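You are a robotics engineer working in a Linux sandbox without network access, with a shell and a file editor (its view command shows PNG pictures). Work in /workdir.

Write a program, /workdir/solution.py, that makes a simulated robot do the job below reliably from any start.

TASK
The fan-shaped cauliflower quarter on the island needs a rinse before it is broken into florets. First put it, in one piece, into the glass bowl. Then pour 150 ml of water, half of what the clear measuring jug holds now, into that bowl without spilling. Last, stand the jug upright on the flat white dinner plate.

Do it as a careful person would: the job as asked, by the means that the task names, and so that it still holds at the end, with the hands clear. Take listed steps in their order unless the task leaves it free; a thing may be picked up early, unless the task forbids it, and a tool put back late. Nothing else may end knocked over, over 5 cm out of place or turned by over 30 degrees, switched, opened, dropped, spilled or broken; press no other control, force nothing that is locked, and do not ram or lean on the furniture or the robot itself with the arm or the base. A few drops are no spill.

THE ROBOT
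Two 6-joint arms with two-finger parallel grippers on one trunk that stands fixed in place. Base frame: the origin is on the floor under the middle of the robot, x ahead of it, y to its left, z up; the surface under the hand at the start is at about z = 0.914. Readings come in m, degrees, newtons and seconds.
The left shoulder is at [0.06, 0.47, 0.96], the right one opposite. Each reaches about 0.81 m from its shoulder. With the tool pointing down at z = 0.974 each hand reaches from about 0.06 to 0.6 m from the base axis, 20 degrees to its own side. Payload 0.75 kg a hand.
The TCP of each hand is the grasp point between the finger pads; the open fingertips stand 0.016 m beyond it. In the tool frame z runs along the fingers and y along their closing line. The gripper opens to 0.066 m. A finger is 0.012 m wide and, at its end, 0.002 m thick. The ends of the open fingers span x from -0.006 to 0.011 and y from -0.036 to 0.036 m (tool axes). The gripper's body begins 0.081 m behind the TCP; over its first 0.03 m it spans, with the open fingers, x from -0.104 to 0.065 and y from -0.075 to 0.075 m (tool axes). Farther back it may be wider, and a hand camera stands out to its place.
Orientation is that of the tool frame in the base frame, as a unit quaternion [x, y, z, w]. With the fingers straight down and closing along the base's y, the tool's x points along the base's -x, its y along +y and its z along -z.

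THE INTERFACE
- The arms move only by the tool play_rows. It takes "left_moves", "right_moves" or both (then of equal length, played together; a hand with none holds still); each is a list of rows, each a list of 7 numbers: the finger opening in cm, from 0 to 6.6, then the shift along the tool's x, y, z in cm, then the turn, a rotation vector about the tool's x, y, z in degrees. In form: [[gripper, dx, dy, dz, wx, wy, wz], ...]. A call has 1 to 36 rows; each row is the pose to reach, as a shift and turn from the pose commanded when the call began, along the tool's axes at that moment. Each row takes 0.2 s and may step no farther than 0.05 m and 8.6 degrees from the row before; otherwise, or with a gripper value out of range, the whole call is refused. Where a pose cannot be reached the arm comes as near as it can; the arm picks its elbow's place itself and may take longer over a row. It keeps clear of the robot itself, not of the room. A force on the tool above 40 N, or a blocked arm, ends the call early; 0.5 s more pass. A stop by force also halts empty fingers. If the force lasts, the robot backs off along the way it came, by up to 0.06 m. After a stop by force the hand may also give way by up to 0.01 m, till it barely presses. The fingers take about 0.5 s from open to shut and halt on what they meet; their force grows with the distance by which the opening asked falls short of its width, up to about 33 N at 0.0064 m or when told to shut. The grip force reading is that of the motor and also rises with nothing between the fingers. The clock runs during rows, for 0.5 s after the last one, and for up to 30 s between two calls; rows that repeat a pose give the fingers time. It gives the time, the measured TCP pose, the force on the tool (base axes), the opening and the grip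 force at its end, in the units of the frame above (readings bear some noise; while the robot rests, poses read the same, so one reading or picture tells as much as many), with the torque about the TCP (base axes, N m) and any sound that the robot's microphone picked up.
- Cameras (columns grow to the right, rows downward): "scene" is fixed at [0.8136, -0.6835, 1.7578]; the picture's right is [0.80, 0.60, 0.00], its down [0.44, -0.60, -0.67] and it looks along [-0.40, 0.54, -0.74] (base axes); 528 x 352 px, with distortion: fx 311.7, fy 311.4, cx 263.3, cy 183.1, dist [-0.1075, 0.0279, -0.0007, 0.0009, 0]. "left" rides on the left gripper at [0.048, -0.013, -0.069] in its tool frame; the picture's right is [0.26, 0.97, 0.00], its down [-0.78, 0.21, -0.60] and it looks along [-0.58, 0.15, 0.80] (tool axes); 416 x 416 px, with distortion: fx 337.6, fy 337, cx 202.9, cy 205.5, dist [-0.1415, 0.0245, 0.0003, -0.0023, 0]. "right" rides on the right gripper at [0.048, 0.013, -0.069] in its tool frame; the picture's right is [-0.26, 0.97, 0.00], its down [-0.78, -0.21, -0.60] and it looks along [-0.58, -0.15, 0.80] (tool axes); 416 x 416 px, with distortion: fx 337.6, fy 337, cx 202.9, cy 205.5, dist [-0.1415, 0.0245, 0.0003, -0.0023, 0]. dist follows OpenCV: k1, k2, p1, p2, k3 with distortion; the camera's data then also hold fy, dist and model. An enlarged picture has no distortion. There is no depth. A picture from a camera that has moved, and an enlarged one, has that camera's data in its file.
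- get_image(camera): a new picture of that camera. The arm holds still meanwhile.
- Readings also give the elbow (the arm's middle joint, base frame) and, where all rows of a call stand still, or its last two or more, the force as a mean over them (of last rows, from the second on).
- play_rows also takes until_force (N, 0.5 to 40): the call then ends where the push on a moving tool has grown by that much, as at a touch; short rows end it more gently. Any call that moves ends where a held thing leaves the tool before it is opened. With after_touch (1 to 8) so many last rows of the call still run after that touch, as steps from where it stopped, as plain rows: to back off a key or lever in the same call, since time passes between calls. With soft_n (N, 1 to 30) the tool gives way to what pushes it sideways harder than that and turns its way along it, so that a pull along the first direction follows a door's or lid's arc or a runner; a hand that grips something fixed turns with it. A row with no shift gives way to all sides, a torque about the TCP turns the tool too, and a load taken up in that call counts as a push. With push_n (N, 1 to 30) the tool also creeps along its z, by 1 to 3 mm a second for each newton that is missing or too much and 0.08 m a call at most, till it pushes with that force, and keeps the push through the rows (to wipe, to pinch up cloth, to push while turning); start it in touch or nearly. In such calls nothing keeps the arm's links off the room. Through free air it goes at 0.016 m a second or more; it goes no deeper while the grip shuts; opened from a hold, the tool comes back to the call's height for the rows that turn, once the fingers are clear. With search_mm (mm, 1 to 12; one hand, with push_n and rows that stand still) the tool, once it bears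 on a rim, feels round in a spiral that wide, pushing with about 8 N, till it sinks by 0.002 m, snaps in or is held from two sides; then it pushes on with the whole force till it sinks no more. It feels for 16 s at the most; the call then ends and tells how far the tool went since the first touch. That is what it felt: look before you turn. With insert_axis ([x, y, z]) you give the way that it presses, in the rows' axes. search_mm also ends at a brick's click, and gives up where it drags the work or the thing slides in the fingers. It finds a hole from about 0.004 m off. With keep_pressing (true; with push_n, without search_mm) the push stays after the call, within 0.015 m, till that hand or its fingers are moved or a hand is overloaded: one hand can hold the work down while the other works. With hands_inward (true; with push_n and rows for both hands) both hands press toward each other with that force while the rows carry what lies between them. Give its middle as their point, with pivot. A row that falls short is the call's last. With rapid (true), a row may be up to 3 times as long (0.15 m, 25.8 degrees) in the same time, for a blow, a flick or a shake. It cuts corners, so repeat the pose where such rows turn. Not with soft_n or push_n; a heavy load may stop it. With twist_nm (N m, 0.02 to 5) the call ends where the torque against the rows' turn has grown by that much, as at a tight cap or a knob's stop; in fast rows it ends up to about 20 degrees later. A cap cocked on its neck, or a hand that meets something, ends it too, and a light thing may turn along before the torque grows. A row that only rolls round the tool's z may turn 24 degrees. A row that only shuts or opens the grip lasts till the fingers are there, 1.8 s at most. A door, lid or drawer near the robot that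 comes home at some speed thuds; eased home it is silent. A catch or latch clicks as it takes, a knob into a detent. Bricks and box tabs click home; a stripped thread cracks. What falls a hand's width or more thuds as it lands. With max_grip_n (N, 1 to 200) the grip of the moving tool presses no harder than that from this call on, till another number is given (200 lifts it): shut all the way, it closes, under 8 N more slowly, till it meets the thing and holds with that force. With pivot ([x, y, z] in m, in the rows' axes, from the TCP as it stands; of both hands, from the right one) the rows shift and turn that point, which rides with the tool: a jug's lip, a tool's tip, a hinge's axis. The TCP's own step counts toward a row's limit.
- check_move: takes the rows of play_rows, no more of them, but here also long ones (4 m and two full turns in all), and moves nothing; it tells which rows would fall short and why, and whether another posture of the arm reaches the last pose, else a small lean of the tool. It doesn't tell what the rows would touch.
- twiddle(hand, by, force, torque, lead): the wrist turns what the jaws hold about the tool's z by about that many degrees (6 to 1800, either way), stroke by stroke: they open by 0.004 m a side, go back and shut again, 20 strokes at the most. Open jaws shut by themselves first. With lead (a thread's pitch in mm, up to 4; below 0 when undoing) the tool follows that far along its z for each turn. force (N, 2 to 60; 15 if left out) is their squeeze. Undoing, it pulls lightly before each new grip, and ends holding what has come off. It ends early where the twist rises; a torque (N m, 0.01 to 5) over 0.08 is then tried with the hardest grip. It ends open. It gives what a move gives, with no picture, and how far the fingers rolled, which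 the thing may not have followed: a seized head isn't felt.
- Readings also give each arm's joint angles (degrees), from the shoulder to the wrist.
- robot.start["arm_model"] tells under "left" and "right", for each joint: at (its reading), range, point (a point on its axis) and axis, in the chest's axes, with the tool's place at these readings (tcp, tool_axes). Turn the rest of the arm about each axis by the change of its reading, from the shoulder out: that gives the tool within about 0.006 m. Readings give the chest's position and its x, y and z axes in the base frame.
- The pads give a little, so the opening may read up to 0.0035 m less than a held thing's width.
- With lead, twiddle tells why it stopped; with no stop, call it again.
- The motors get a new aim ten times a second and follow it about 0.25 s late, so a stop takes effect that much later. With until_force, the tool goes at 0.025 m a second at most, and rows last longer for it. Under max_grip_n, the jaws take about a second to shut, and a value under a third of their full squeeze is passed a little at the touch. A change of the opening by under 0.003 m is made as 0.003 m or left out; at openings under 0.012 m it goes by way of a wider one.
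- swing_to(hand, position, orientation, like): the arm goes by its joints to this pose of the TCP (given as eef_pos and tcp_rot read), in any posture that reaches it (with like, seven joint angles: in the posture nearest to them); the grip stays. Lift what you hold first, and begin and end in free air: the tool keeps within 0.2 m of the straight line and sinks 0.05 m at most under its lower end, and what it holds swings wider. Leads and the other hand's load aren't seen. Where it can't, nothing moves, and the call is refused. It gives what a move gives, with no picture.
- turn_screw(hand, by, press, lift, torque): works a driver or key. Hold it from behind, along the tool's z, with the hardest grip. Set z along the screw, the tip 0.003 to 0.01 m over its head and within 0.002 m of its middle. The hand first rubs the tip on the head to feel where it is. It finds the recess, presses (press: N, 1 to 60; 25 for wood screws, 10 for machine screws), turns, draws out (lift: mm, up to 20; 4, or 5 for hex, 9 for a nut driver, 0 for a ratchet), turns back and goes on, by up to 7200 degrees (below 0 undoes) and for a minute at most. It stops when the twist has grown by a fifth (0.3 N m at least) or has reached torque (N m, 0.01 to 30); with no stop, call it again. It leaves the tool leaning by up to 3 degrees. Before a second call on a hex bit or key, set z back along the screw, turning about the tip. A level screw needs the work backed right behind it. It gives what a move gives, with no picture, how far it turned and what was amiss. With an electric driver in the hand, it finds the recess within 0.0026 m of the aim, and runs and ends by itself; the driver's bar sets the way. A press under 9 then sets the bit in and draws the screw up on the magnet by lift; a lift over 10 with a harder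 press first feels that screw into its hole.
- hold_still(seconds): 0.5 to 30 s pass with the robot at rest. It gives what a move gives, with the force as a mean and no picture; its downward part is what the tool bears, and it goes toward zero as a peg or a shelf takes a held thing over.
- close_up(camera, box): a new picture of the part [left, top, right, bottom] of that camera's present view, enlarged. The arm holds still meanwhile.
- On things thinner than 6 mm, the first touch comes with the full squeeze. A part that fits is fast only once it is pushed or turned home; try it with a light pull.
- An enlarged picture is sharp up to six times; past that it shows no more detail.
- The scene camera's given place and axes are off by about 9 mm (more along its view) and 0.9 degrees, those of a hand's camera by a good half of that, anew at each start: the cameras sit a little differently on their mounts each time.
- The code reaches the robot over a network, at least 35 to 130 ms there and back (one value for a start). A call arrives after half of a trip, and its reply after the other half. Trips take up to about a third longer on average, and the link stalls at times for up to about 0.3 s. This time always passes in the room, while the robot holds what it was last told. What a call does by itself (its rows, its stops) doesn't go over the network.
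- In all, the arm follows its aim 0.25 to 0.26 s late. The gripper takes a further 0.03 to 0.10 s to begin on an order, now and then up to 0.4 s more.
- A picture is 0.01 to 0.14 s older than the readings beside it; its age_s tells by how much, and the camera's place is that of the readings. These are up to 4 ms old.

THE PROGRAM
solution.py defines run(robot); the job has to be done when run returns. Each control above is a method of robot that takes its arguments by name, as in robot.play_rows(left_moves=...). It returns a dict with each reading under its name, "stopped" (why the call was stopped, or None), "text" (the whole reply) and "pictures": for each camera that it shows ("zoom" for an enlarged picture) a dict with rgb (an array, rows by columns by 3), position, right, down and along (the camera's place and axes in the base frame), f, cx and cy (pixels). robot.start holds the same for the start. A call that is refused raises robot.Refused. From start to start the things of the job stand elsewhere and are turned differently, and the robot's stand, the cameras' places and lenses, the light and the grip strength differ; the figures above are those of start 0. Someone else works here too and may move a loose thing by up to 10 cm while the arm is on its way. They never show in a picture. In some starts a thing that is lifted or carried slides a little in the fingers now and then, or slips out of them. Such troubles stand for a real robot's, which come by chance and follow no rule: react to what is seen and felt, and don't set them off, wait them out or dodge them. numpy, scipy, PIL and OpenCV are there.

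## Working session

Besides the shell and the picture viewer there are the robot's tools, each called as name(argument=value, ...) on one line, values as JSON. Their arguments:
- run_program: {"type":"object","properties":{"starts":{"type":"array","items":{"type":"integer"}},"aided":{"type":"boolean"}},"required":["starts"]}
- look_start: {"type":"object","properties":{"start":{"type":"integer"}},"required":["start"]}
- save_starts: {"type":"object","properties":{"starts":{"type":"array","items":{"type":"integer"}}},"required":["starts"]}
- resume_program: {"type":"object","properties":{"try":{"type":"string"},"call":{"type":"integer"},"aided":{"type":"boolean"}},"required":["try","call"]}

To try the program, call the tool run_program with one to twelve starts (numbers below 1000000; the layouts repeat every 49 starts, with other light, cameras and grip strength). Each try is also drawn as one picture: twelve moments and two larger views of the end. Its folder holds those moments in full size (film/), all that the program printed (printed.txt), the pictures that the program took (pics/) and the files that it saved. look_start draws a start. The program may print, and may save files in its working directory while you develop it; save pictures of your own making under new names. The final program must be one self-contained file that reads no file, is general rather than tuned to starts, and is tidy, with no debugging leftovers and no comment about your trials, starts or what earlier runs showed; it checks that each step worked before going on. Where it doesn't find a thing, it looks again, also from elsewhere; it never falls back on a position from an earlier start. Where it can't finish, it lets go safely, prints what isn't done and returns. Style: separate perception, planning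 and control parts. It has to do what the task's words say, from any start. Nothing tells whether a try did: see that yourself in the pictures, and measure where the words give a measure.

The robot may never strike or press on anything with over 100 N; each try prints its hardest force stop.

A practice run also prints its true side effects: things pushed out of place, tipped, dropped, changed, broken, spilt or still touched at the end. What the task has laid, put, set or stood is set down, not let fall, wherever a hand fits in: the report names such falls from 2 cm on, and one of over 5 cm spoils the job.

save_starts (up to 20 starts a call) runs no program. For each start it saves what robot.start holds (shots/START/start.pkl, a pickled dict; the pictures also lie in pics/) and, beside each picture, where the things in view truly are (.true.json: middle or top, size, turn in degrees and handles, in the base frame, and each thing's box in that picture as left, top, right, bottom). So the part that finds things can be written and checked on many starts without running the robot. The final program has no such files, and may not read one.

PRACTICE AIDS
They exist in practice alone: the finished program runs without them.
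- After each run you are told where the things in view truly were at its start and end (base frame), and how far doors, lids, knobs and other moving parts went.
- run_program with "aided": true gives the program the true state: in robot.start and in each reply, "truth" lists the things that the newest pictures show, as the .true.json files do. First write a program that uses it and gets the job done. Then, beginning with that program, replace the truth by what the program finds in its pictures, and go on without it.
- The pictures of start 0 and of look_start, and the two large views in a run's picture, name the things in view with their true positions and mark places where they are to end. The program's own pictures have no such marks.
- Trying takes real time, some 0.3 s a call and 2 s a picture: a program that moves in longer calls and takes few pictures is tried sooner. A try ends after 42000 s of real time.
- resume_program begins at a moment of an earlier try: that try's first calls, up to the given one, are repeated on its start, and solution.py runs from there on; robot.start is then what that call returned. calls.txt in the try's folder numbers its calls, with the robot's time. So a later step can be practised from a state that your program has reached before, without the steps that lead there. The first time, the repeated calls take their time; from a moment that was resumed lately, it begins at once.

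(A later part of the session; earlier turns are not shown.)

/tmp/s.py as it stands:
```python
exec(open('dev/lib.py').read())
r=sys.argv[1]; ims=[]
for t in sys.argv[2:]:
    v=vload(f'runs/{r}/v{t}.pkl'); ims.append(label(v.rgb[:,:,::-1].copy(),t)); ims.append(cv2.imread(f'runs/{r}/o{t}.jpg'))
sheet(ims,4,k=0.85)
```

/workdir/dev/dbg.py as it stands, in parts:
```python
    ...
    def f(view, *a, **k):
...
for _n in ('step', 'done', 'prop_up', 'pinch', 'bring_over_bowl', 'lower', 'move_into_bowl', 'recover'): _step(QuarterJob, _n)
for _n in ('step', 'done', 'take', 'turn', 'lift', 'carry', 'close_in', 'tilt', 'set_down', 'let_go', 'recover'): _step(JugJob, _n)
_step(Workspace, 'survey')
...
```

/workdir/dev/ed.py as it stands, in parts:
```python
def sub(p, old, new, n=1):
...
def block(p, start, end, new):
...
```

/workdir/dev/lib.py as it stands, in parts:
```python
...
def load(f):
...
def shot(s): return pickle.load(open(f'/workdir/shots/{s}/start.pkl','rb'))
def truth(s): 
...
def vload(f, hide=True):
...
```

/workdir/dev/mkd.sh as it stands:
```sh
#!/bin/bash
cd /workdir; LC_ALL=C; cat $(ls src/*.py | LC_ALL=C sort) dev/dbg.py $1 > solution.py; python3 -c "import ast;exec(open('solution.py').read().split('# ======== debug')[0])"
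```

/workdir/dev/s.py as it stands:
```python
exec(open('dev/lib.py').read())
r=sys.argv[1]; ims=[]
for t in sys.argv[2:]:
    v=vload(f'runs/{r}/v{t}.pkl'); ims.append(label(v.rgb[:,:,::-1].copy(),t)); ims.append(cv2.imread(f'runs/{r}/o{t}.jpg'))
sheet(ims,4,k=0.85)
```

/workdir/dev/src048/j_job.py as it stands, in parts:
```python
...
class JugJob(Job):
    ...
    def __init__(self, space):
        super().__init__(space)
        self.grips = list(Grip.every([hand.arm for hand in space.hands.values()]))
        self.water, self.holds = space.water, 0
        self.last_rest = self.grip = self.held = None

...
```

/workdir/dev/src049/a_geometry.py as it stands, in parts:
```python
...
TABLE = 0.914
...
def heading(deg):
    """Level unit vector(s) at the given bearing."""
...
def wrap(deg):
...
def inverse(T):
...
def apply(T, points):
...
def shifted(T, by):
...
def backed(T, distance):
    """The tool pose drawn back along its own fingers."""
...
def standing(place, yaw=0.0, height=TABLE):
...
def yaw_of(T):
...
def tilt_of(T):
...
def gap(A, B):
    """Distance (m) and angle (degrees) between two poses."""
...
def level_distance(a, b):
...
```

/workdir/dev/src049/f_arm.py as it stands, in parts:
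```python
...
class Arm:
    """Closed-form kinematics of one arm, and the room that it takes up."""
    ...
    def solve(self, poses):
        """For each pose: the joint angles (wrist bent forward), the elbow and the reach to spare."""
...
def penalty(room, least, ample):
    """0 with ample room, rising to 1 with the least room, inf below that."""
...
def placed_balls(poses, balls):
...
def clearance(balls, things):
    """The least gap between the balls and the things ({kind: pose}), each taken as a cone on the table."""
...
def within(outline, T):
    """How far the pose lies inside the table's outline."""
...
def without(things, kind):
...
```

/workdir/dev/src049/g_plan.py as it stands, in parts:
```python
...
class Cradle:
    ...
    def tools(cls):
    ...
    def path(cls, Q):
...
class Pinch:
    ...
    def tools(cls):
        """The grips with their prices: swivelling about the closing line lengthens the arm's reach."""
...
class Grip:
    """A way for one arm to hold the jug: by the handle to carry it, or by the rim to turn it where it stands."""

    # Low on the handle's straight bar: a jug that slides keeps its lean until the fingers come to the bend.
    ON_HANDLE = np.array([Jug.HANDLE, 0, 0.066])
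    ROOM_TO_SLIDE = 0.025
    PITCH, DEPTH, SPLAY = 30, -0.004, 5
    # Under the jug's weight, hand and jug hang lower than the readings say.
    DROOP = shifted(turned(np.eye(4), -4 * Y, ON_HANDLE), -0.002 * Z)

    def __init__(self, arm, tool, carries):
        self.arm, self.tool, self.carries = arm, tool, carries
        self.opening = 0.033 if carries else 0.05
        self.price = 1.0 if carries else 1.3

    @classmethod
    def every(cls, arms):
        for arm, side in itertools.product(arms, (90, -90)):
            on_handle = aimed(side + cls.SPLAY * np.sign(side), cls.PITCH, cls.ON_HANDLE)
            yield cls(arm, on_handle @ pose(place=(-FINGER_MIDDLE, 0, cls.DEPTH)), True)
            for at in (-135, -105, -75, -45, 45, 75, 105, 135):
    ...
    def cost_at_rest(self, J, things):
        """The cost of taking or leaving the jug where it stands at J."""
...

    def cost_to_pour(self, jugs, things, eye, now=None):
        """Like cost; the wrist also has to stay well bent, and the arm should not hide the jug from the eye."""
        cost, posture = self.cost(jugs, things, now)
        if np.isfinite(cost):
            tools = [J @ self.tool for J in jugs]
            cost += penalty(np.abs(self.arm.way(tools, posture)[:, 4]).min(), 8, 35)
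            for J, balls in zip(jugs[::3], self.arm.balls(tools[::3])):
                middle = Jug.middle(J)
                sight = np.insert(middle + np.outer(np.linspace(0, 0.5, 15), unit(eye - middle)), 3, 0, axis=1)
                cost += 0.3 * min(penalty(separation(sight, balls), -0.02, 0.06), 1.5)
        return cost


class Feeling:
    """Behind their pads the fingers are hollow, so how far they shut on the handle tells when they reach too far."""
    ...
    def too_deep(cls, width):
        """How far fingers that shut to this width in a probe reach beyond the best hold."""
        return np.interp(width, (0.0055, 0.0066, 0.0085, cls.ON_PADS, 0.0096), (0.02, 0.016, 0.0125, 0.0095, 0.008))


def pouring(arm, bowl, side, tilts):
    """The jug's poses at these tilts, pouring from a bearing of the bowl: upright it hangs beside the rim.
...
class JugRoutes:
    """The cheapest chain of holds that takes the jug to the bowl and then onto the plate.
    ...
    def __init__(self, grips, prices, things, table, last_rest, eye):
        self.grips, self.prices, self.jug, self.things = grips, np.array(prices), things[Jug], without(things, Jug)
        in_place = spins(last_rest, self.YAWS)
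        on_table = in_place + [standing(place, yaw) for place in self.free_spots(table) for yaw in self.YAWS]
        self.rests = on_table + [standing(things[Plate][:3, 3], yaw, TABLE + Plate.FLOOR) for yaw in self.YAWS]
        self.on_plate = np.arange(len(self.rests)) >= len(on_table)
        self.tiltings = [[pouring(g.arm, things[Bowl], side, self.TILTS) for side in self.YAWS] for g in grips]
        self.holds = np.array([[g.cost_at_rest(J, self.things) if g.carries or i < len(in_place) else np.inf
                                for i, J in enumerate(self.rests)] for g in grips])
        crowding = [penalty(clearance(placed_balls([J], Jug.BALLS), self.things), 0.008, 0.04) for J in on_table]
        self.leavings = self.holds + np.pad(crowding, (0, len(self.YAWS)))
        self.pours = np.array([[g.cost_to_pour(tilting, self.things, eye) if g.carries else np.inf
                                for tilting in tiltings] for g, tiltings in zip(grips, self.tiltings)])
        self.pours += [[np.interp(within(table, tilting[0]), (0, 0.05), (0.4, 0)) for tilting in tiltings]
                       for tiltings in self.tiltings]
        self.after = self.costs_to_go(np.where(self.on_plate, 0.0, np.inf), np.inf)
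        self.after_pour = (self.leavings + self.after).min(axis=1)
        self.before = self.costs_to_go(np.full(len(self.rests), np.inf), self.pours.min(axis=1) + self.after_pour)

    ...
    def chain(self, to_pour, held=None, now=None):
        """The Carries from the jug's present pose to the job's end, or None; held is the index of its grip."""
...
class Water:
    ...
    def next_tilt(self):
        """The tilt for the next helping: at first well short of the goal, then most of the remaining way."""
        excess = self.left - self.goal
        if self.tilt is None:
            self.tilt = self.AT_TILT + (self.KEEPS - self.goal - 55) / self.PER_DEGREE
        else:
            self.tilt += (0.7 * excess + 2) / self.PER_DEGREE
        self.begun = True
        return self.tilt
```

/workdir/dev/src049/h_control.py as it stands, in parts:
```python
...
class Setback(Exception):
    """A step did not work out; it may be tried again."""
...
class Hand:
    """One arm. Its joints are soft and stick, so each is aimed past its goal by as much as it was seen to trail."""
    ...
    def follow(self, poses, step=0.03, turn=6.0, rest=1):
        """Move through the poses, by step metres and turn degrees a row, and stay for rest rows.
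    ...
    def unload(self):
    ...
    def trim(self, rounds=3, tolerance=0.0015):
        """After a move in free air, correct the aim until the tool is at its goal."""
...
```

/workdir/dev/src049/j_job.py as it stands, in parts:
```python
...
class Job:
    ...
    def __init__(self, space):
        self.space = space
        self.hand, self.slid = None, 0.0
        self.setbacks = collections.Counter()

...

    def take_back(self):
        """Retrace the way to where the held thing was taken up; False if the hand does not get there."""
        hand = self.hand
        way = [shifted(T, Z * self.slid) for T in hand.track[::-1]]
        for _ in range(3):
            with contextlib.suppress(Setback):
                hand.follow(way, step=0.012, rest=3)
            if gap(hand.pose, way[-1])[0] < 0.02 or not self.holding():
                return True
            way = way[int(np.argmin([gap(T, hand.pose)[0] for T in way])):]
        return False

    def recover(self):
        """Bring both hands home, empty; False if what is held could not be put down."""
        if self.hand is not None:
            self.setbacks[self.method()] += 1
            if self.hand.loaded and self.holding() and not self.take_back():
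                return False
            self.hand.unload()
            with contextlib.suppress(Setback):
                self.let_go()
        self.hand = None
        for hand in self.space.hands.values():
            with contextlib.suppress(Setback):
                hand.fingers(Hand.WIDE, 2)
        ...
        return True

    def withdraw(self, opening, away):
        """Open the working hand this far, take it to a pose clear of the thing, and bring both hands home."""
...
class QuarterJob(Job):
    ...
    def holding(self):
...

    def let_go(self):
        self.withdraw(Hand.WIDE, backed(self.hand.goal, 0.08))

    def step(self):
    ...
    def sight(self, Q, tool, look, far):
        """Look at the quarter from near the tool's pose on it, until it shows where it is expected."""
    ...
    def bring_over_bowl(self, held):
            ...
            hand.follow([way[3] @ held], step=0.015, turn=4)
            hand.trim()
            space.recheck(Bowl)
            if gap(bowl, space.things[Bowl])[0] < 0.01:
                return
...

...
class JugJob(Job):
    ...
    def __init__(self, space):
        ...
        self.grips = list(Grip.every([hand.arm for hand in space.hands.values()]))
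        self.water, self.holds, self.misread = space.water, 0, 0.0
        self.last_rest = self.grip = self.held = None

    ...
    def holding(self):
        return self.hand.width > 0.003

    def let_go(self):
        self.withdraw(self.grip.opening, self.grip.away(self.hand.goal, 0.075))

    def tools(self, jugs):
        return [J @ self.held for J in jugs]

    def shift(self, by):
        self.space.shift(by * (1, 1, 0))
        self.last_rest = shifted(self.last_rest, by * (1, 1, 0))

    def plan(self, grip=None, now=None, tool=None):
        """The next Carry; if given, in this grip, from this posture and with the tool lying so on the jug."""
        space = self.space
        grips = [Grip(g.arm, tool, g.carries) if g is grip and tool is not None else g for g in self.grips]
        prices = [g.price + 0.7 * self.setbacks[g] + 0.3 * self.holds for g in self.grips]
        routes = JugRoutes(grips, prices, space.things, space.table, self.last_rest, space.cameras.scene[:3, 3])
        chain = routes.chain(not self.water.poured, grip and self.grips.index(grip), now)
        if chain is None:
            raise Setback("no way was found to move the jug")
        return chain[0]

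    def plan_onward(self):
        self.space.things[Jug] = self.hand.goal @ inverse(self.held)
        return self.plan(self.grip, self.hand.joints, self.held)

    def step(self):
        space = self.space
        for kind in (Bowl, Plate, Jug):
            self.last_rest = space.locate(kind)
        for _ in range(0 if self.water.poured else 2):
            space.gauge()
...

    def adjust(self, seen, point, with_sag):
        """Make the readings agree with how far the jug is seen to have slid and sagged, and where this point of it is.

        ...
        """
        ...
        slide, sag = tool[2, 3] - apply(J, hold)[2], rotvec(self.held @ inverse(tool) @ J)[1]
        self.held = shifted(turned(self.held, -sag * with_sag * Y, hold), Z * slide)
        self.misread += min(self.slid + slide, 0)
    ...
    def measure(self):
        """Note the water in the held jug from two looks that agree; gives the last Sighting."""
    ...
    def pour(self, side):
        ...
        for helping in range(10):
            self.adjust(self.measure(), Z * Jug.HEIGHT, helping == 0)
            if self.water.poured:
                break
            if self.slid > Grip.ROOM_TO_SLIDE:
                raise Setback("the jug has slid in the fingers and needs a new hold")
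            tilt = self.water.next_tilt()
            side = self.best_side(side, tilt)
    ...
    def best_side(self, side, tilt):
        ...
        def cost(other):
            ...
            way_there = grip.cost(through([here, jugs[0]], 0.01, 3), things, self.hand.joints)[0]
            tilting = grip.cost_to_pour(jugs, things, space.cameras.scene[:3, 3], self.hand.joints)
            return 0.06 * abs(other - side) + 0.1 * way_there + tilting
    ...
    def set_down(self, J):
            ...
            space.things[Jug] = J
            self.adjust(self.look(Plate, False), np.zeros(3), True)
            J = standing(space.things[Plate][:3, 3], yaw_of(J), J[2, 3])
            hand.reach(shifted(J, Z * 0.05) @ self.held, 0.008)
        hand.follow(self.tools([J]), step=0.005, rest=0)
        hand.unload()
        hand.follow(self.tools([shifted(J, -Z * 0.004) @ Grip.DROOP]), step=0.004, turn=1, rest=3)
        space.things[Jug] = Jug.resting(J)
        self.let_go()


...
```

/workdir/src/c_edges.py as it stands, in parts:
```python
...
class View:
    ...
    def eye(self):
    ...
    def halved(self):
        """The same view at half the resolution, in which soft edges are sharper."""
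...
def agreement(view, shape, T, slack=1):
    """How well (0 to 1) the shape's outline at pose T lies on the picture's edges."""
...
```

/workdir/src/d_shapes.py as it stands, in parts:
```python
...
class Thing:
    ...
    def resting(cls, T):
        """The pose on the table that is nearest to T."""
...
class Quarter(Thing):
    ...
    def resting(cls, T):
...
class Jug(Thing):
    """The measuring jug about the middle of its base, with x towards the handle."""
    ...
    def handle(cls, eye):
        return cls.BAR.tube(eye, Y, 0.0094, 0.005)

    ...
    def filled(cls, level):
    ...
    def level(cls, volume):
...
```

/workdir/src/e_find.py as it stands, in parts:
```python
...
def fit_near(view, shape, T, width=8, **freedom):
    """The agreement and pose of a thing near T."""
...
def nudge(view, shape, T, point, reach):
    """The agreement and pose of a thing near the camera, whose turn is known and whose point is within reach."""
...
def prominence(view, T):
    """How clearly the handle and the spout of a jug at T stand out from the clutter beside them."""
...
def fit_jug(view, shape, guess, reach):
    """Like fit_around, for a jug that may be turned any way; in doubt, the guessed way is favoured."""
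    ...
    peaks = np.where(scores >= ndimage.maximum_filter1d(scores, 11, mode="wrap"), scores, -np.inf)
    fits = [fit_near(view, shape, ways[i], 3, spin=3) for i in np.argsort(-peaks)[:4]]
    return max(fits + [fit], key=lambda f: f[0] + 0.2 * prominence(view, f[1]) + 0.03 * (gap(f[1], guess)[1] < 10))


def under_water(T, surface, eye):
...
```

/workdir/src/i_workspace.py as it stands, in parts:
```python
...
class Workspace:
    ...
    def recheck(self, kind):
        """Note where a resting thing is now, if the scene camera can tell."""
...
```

```bash
cd /workdir && sed -i 's/cls.BAR.tube(eye, Y, 0.0094, 0.005)/cls.BAR.tube(eye, Y, 0.0112, 0.005)/' src/d_shapes.py && python3 dev/t_yaw4.py && cat > dev/t_near.py <<'EOF'
exec(open('dev/lib.py').read())
import os, multiprocessing as mp
def one(f):
    d=pickle.load(open(f,'rb')); run=f.split('/')[1]; tag=os.path.basename(f)[1:5]
    if d[0]!='nudge' or tag[3]=='s' or tilt_of(d[1])>12 or abs(d[1][2,3]-TABLE)>.025: return
    v=vload(f'runs/{run}/v{tag}.pkl'); tool=v.extra['left' if tag[3]=='l' else 'right'][0]
    if np.linalg.norm(apply(d[1],Grip.ON_HANDLE)-tool[:3,3])>.1 or abs(tool[2,2]+.5)>.12: return
    v=v.halved(); shape=max((Jug.filled(Jug.level(x)) for x in (300,150)),key=lambda s:agreement(v,s,d[2][1]))
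    if agreement(v,shape,d[2][1])<.25: return
    s,T=nudge(v,shape,d[1],Grip.ON_HANDLE,.025)
    e=apply(inverse(d[2][1]),apply(T,Grip.ON_HANDLE))-Grip.ON_HANDLE; e[1]*=np.sign((inverse(d[1])@tool)[1,2])
    return [d[2][0],s,*(e*1000)]
with mp.Pool(2) as p: O=np.array([o for o in p.map(one,sorted(glob.glob('runs/04[89]_*/f*.pkl'))) if o])
print(len(O),O.mean(0),O.std(0),np.median(O,0),O[:,1].min())
EOF
python3 dev/t_near.py
```

```text
81
0 5 04983:008s:-1.710 04984:008s:-0.068 04861:385s:-0.062 04861:383s:-0.049 04979:124s:-0.026 04984:187s:0.009 03652:197s:0.027 04876:008s:0.037 03652:201s:0.039
0.1 5 04983:008s:-1.814 04984:008s:-0.121 04861:385s:-0.103 04861:383s:-0.090 04979:124s:-0.062 04984:187s:0.013 03652:197s:0.058 04876:008s:0.065 03652:201s:0.072
0.2 5 04983:008s:-1.918 04984:008s:-0.173 04861:385s:-0.144 04861:383s:-0.132 04979:124s:-0.098 04984:187s:0.022 03652:197s:0.090 04876:008s:0.092 03652:201s:0.107
0.3 5 04983:008s:-2.022 04984:008s:-0.225 04861:385s:-0.184 04861:383s:-0.174 04979:124s:-0.135 04984:187s:0.031 04876:008s:0.119 03652:197s:0.122 04985:067s:0.141
0.5 5 04983:008s:-2.229 04984:008s:-0.330 04861:385s:-0.266 04861:383s:-0.258 04979:124s:-0.208 04984:187s:0.050 04876:008s:0.174 03652:197s:0.185 04985:067s:0.190
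70 [ 0.561  0.562 -0.05   0.197 -0.077] [0.049 0.049 0.598 3.455 1.422] [ 0.571  0.564 -0.008  0.28  -0.018] 0.4349958286212304
```

```bash
cd /workdir && cat > dev/t_yaw7.py <<'EOF'
exec(open('dev/lib.py').read())
import multiprocessing as mp
def one(f):
    run=f.split('/')[1]; s=int(run.split('start')[1]); tag=f.split('/')[2][1:5]
    d=pickle.load(open(f,'rb')); v=vload(f'runs/{run}/v{tag}.pkl'); y=truth(s)['jug']['yaw']
    sc,T=fit_jug(v,Jug.filled(Jug.level(300)),d[1],.035)
    return s,round(wrap(yaw_of(d[2][1])-y)),round(wrap(yaw_of(T)-y)),round(sc,2),round(prominence(v,T),2)
F=[]
for r in sorted(glob.glob('runs/04[89]_*')+glob.glob('runs/036_*')):
    F+=[f for f in sorted(glob.glob(r+'/f0[01]*.pkl')) if pickle.load(open(f,'rb'))[0]=='fit_jug'][:1]
with mp.Pool(2) as p: print(*p.map(one,F))
EOF
python3 dev/t_yaw7.py | sed 's/np.float64//g; s/, /,/g'
```

```text
(50,1,0,(0.74),np.float32(1.0)) (51,-1,0,(0.77),np.float32(1.14)) (52,-1,0,(0.62),np.float32(0.83)) (53,0,-1,(0.76),np.float32(1.11)) (54,-1,0,(0.76),np.float32(1.13)) (55,-1,0,(0.75),np.float32(1.15)) (56,0,-1,(0.74),np.float32(1.22)) (57,0,0,(0.71),np.float32(0.96)) (58,1,1,(0.68),np.float32(1.07)) (59,0,1,(0.7),np.float32(1.03)) (60,-1,0,(0.71),np.float32(1.12)) (63,1,0,(0.75),np.float32(1.1)) (61,-2,-3,(0.63),np.float32(0.86)) (62,-1,-1,(0.7),np.float32(0.83)) (64,-2,-1,(0.75),np.float32(0.8)) (65,0,-1,(0.72),np.float32(1.06)) (66,0,-1,(0.77),np.float32(1.19)) (67,-1,0,(0.71),np.float32(0.93)) (68,0,-1,(0.74),np.float32(1.1)) (70,1,-1,(0.73),np.float32(1.16)) (71,0,0,(0.73),np.float32(1.11)) (75,2,1,(0.73),np.float32(1.15)) (76,68,68,(0.47),np.float32(0.52)) (77,-1,0,(0.75),np.float32(0.94)) (78,-1,-1,(0.69),np.float32(0.95)) (79,-2,-1,(0.7),np.float32(0.99)) (80,-1,0,(0.76),np.float32(1.09)) (82,0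,-1,(0.77),np.float32(1.17)) (83,-12,2,(0.71),np.float32(1.04)) (84,16,0,(0.73),np.float32(0.9)) (85,-2,-1,(0.73),np.float32(0.79)) (86,-1,-1,(0.74),np.float32(1.19)) (87,-1,0,(0.77),np.float32(1.17)) (88,0,0,(0.77),np.float32(1.03)) (89,1,2,(0.73),np.float32(1.03)) (91,0,-1,(0.7),np.float32(0.97))
```

```bash
cd /workdir && grep -E "fit .* Jug" runs/048_start76/log.txt | head -8 | cut -c1-120; python3 dev/s.py 048_start76 008s 010s
```

```text
[8]   fit 008s Jug 0.48 [0.245, -0.427, 0.893] yaw 158 tilt 1.4 d [-65, -17, -21] [-2.0, -0.1, 158.1]
[9]   fit 009s Jug 0.75 [0.484, -0.072, 0.89] yaw 92 tilt 1.0 d [-26, 8, -24] [-0.6, -0.9, 92.0]
[85]   fit 085s Jug 0.75 [0.481, -0.079, 0.891] yaw 92 tilt 1.0 d [0, 0, -23] [0.1, -1.0, -0.1]
[86]   fit 086s Jug 0.76 [0.481, -0.079, 0.891] yaw 92 tilt 1.0 d [0, 0, -23] [0.1, -1.0, -0.0]
[87]   fit 087s Jug 0.75 [0.481, -0.079, 0.89] yaw 92 tilt 1.1 d [0, 0, -24] [0.1, -1.1, -0.1]
[90]   fit 090r Jug 0.55 [0.486, -0.092, 0.91] yaw 86 tilt 1.0 d [4, -13, -4] [-0.8, 0.6, -5.5]
[91]   fit 091s Jug 0.75 [0.482, -0.079, 0.891] yaw 92 tilt 1.1 d [0, 0, -23] [0.2, -1.1, 0.1]
[94]   fit 094r Jug 0.54 [0.475, -0.083, 0.912] yaw 85 tilt 2.4 d [-5, 2, 0] [2.4, 1.2, -1.3]
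```

```bash
cd /workdir && python3 - <<'EOF'
exec(open('dev/ed.py').read())
sub('e_find.py','''    fits = [fit_near(view, shape, ways[i], 3, spin=3) for i in np.argsort(-peaks)[:4]]
    return max(fits + [fit], key=lambda f: f[0] + 0.2 * prominence(view, f[1]) + 0.03 * (gap(f[1], guess)[1] < 10))
''','''    fits = [fit_near(view, shape, ways[i], 3, spin=3) for i in np.argsort(-peaks)[:4]]
    score, T = max(fits + [fit], key=lambda f: f[0] + 0.2 * prominence(view, f[1]) + 0.03 * (gap(f[1], guess)[1] < 10))
    return score * np.interp(prominence(view, T), (0.5, 0.75), (0.85, 1)), T
''')
sub('g_plan.py','(0.02, 0.016, 0.0125, 0.0095, 0.008))','(0.017, 0.013, 0.0095, 0.006, 0.005))')
sub('g_plan.py','(0, 0.05), (0.4, 0))','(0.01, 0.055), (2.0, 0))')
sub('g_plan.py','self.goal - 55)','self.goal - 38)')
sub('g_plan.py','(0.7 * excess + 2)','(0.8 * excess + 1)')
block('j_job.py','    def take_back(self):','    def recover(self):','''    def retrace(self, way):
        """Follow a way back with the held thing, even after a halt; False if the hand does not get to its end."""
        hand = self.hand
        for _ in range(3):
            with contextlib.suppress(Setback):
                hand.follow(way, step=0.012, rest=3)
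            if gap(hand.pose, way[-1])[0] < 0.02 or not self.holding():
                return True
            way = way[int(np.argmin([gap(T, hand.pose)[0] for T in way])):]
        return False

''')
sub('j_job.py','''        self.hand, self.slid = None, 0.0
''','''        self.hand = None
''')
sub('j_job.py','''    def let_go(self):
        self.withdraw(Hand.WIDE, backed(self.hand.goal, 0.08))
''','''    def take_back(self):
        return self.retrace(self.hand.track[::-1])

    def let_go(self):
        self.withdraw(Hand.WIDE, backed(self.hand.goal, 0.08))
''')
sub('j_job.py','self.water, self.holds, self.misread = space.water, 0, 0.0','self.water, self.holds = space.water, 0\n        self.slid = self.misread = 0.0')
sub('j_job.py','''        return self.hand.width > 0.003

''','''        return self.hand.width > 0.003

    def check_hold(self):
        if not self.holding():
            raise Setback("the jug slipped out")
        if self.hand.width <= Feeling.ON_PADS or self.slid > Grip.ROOM_TO_SLIDE:
            raise Setback("the jug has slid in the fingers and needs a new hold")

    def may_rest(self, J):
        """Whether the held jug, which hangs at J, can be stood on the table below and left there."""
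        space, rest = self.space, Jug.resting(J)
        things = without(space.things, Jug)
        return (tilt_of(J) < 8 and within(space.table, rest) > 0.07
                and clearance(placed_balls([rest], Jug.BALLS), things) > 0.015
                and np.isfinite(Grip(self.grip.arm, self.held, True).cost_at_rest(rest, things)))

    def take_back(self):
        """Go back to the first free part of the table, at most to where the jug was lifted, and stand it there."""
        way = []
        for tool in self.hand.track[::-1]:
            way.append(shifted(tool, Z * self.slid))
            J = tool @ inverse(self.held)
            if level_distance(tool[:3, 3], self.hand.track[0][:3, 3]) < 0.005 or self.may_rest(J):
                break
        if not self.retrace(way):
            return False
        if self.holding():
            with contextlib.suppress(Setback):
                self.land(Jug.resting(J))
        return True

''')
sub('j_job.py','''        for _ in range(3):
            space.recheck(Plate if''','''        for _ in range(3):
            self.check_hold()
            space.recheck(Plate if''')
sub('j_job.py','def adjust(self, seen, point, with_sag):','def adjust(self, seen, point, most_sag):')
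sub('j_job.py','-sag * with_sag * Y','-np.clip(sag, -most_sag, most_sag) * Y')
sub('j_job.py','self.adjust(self.measure(), Z * Jug.HEIGHT, helping == 0)','self.adjust(self.measure(), Z * Jug.HEIGHT, 0 if helping else Grip.SAG_WHEN_TILTED)')
sub('j_job.py','''            if self.slid > Grip.ROOM_TO_SLIDE:
                raise Setback("the jug has slid in the fingers and needs a new hold")
            tilt =''','''            self.check_hold()
            tilt =''')
sub('j_job.py','''        hand.trim()
        if gap(hand.pose, hand.goal)[0] > 0.015:''','''        hand.trim()
        self.check_hold()
        if gap(hand.pose, hand.goal)[0] > 0.015:''')
sub('j_job.py','np.zeros(3), True)','np.zeros(3), np.inf)')
sub('j_job.py','''        hand.follow(self.tools([J]), step=0.005, rest=0)
        hand.unload()
        hand.follow(self.tools([shifted(J, -Z * 0.004) @ Grip.DROOP]), step=0.004, turn=1, rest=3)
        space.things[Jug] = Jug.resting(J)
        self.let_go()
''','''        self.land(J)
        self.let_go()

    def land(self, J):
        """Lower the jug to J and pass its weight to what it stands on."""
        self.space.things[Jug] = Jug.resting(J)
        self.hand.follow(self.tools([J]), step=0.005, rest=0)
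        self.hand.unload()
        self.hand.follow(self.tools([shifted(J, -Z * 0.004) @ Grip.DROOP]), step=0.004, turn=1, rest=3)
''')
sub('g_plan.py','''-0.002 * Z)

    def __init__''','''-0.002 * Z)
    # Tilted, the jug loads the fingers less: of a further sag, at most so many degrees stay.
    SAG_WHEN_TILTED = 2.5

    def __init__''')
EOF
cat > dev/t_routes2.py <<'EOF'
exec(open('dev/lib.py').read())
import multiprocessing as mp
st=shot(0); arms=[Arm(h,st) for h in('left','right')]; grips=list(Grip.every(arms))
def one(s):
    t=truth(s); q=t['quarter']['centre']; j=t['jug']
    W={Bowl:standing(t['bowl']['centre']),Plate:standing(t['plate']['centre']),Block:standing((q[0]+.291,q[1]-.53)),Jug:standing(np.array(j['centre'])-.012*heading(j['yaw']),j['yaw'])}
    tab=np.float32([(q[0]-.235,q[1]+.12),(q[0]-.235,-1),(1.2,-1),(1.2,q[1]+.12)])
    R=JugRoutes(grips,[g.price for g in grips],W,tab,W[Jug],np.array(shot(s)['pictures']['scene']['position'])); C=R.chain(True)
    c=[c for c in C if c.side is not None][0]; P=pouring(c.grip.arm,W[Bowl],c.side,R.TILTS)
    return f"{s}:{len(C)}{c.grip.arm.side[0]}{c.side} in{within(tab,P[0])*1000:.0f} sp{c.grip.arm.solve([J@c.grip.tool for J in c.path+P])[2].min()*1000:.0f}"
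with mp.Pool(2) as p: print(' | '.join(p.map(one,range(49))))
EOF
python3 dev/t_routes2.py; sed -i 's/(0.01, 0.055), (2.0, 0))/(0, 0.05), (0.4, 0))/' src/g_plan.py; echo; python3 dev/t_routes2.py; sed -i 's/(0, 0.05), (0.4, 0))/(0.01, 0.055), (2.0, 0))/' src/g_plan.py
```

```text
0:4l105 in110 sp90 | 1:4l90 in80 sp55 | 2:5l240 in63 sp59 | 3:4l225 in38 sp90 | 4:2r315 in279 sp81 | 5:5l225 in63 sp80 | 6:4l225 in38 sp127 | 7:4l225 in38 sp108 | 8:5l225 in34 sp112 | 9:4l225 in-7 sp103 | 10:5l225 in89 sp71 | 11:2r165 in-24 sp62 | 12:5l225 in38 sp59 | 13:4l240 in33 sp100 | 14:4l225 in111 sp61 | 15:4l240 in82 sp101 | 16:3r315 in217 sp44 | 17:5l240 in82 sp127 | 18:5l240 in61 sp82 | 19:5l240 in82 sp101 | 20:4r300 in178 sp73 | 21:4l225 in41 sp72 | 22:4l240 in82 sp101 | 23:2r300 in270 sp61 | 24:3l240 in151 sp90 | 25:4l75 in92 sp99 | 26:4l105 in81 sp72 | 27:5l225 in88 sp102 | 28:4l210 in-27 sp59 | 29:4l225 in38 sp108 | 30:4l240 in82 sp127 | 31:5l225 in-3 sp97 | 32:6l240 in82 sp85 | 33:4l240 in82 sp91 | 34:5l240 in77 sp78 | 35:4l225 in4 sp86 | 36:3l240 in82 sp63 | 37:4l225 in34 sp112 | 38:5l240 in82 sp126 | 39:4l240 in82 sp112 | 40:4l225 in75 sp87 | 41:5l225 in34 sp112 | 42:4l240 in82 sp70 | 43:4l225 in-14 sp105 | 44:3l225 in96 sp128 | 45:4l120 in78 sp109 | 46:4l240 in82 sp74 | 47:4l240 in70 sp76 | 48:5l240 in82 sp80

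0:4l225 in15 sp66 | 1:5l225 in-70 sp162 | 2:5l225 in19 sp71 | 3:4l225 in38 sp90 | 4:2r315 in279 sp81 | 5:3r165 in1 sp61 | 6:4l225 in38 sp127 | 7:4l225 in38 sp108 | 8:5l225 in34 sp112 | 9:4l225 in-7 sp103 | 10:5l225 in89 sp71 | 11:2r165 in-24 sp62 | 12:5l225 in38 sp59 | 13:4l225 in-11 sp115 | 14:4l225 in111 sp61 | 15:4l225 in38 sp161 | 16:3r315 in217 sp44 | 17:5l240 in82 sp127 | 18:5l225 in17 sp98 | 19:5l225 in38 sp117 | 20:3r165 in-116 sp72 | 21:4l225 in41 sp72 | 22:4l225 in38 sp161 | 23:2r300 in270 sp61 | 24:3l240 in151 sp90 | 25:4l75 in92 sp99 | 26:4l105 in81 sp72 | 27:5l225 in88 sp102 | 28:4l210 in-27 sp59 | 29:2r165 in-25 sp52 | 30:4l240 in82 sp127 | 31:5l225 in-3 sp97 | 32:6l225 in38 sp100 | 33:4l240 in82 sp91 | 34:5l225 in33 sp78 | 35:4l225 in4 sp86 | 36:3l240 in82 sp63 | 37:4l225 in34 sp112 | 38:5l240 in82 sp126 | 39:4l225 in38 sp117 | 40:4l210 in41 sp144 | 41:5l225 in34 sp112 | 42:4l240 in82 sp70 | 43:4l225 in-14 sp105 | 44:3l225 in96 sp128 | 45:5l225 in34 sp77 | 46:4l225 in38 sp74 | 47:4l225 in29 sp102 | 48:5l240 in82 sp80
```

```bash
cd /workdir && python3 - <<'EOF'
exec(open('dev/ed.py').read())
sub('g_plan.py','''    def cost_to_pour(self, jugs, things, eye, now=None):
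        """Like cost; the wrist also has to stay well bent, and the arm should not hide the jug from the eye."""
''','''    def cost_to_pour(self, jugs, things, table, eye, now=None):
        """Like cost, for a wrist that stays well bent and a jug that hangs over the table in the eye's sight."""
''')
sub('g_plan.py','''            cost += penalty(np.abs(self.arm.way(tools, posture)[:, 4]).min(), 8, 35)
''','''            cost += penalty(np.abs(self.arm.way(tools, posture)[:, 4]).min(), 8, 35)
            cost += np.interp(within(table, jugs[0]), (0, 0.055), (1.6, 0))
''')
sub('g_plan.py','g.cost_to_pour(tilting, self.things, eye)','g.cost_to_pour(tilting, self.things, table, eye)')
block('g_plan.py','        self.pours += [[','        self.after = self','')
sub('j_job.py','grip.cost_to_pour(jugs, things, space.cameras','grip.cost_to_pour(jugs, things, space.table, space.cameras')
sub('dev/dbg.py',"'set_down', 'let_go', 'recover')","'set_down', 'let_go', 'recover', 'take_back', 'land')")
EOF
python3 dev/t_routes2.py; python3 dev/t_routes.py 1; dev/mkd.sh
```

```text
0:4l105 in110 sp90 | 1:4l90 in80 sp55 | 2:5l225 in19 sp71 | 3:4l225 in38 sp90 | 4:2r315 in279 sp81 | 5:3r165 in1 sp61 | 6:4l225 in38 sp127 | 7:4l225 in38 sp108 | 8:5l225 in34 sp112 | 9:4l225 in-7 sp103 | 10:5l225 in89 sp71 | 11:2r165 in-24 sp62 | 12:5l225 in38 sp59 | 13:4l240 in33 sp100 | 14:4l225 in111 sp61 | 15:4l240 in82 sp101 | 16:3r315 in217 sp44 | 17:5l240 in82 sp127 | 18:5l240 in61 sp82 | 19:5l240 in82 sp101 | 20:4r300 in178 sp73 | 21:4l225 in41 sp72 | 22:4l240 in82 sp101 | 23:2r300 in270 sp61 | 24:3l240 in151 sp90 | 25:4l75 in92 sp99 | 26:4l105 in81 sp72 | 27:5l225 in88 sp102 | 28:4l225 in7 sp59 | 29:4l225 in38 sp108 | 30:4l240 in82 sp127 | 31:5l225 in-3 sp97 | 32:6l240 in82 sp85 | 33:4l240 in82 sp91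 | 34:5l240 in77 sp78 | 35:4l225 in4 sp86 | 36:3l240 in82 sp63 | 37:4l225 in34 sp112 | 38:5l240 in82 sp126 | 39:4l240 in82 sp112 | 40:4l225 in75 sp87 | 41:5l225 in34 sp112 | 42:4l240 in82 sp70 | 43:4l225 in-14 sp105 | 44:3l225 in96 sp128 | 45:4l120 in78 sp109 | 46:4l240 in82 sp74 | 47:4l240 in70 sp76 | 48:5l240 in82 sp80
```

```bash
cd /workdir && cp -r src dev/src051
python3 -m pyflakes solution.py 2>/dev/null | head
```

```text
(no output)
```

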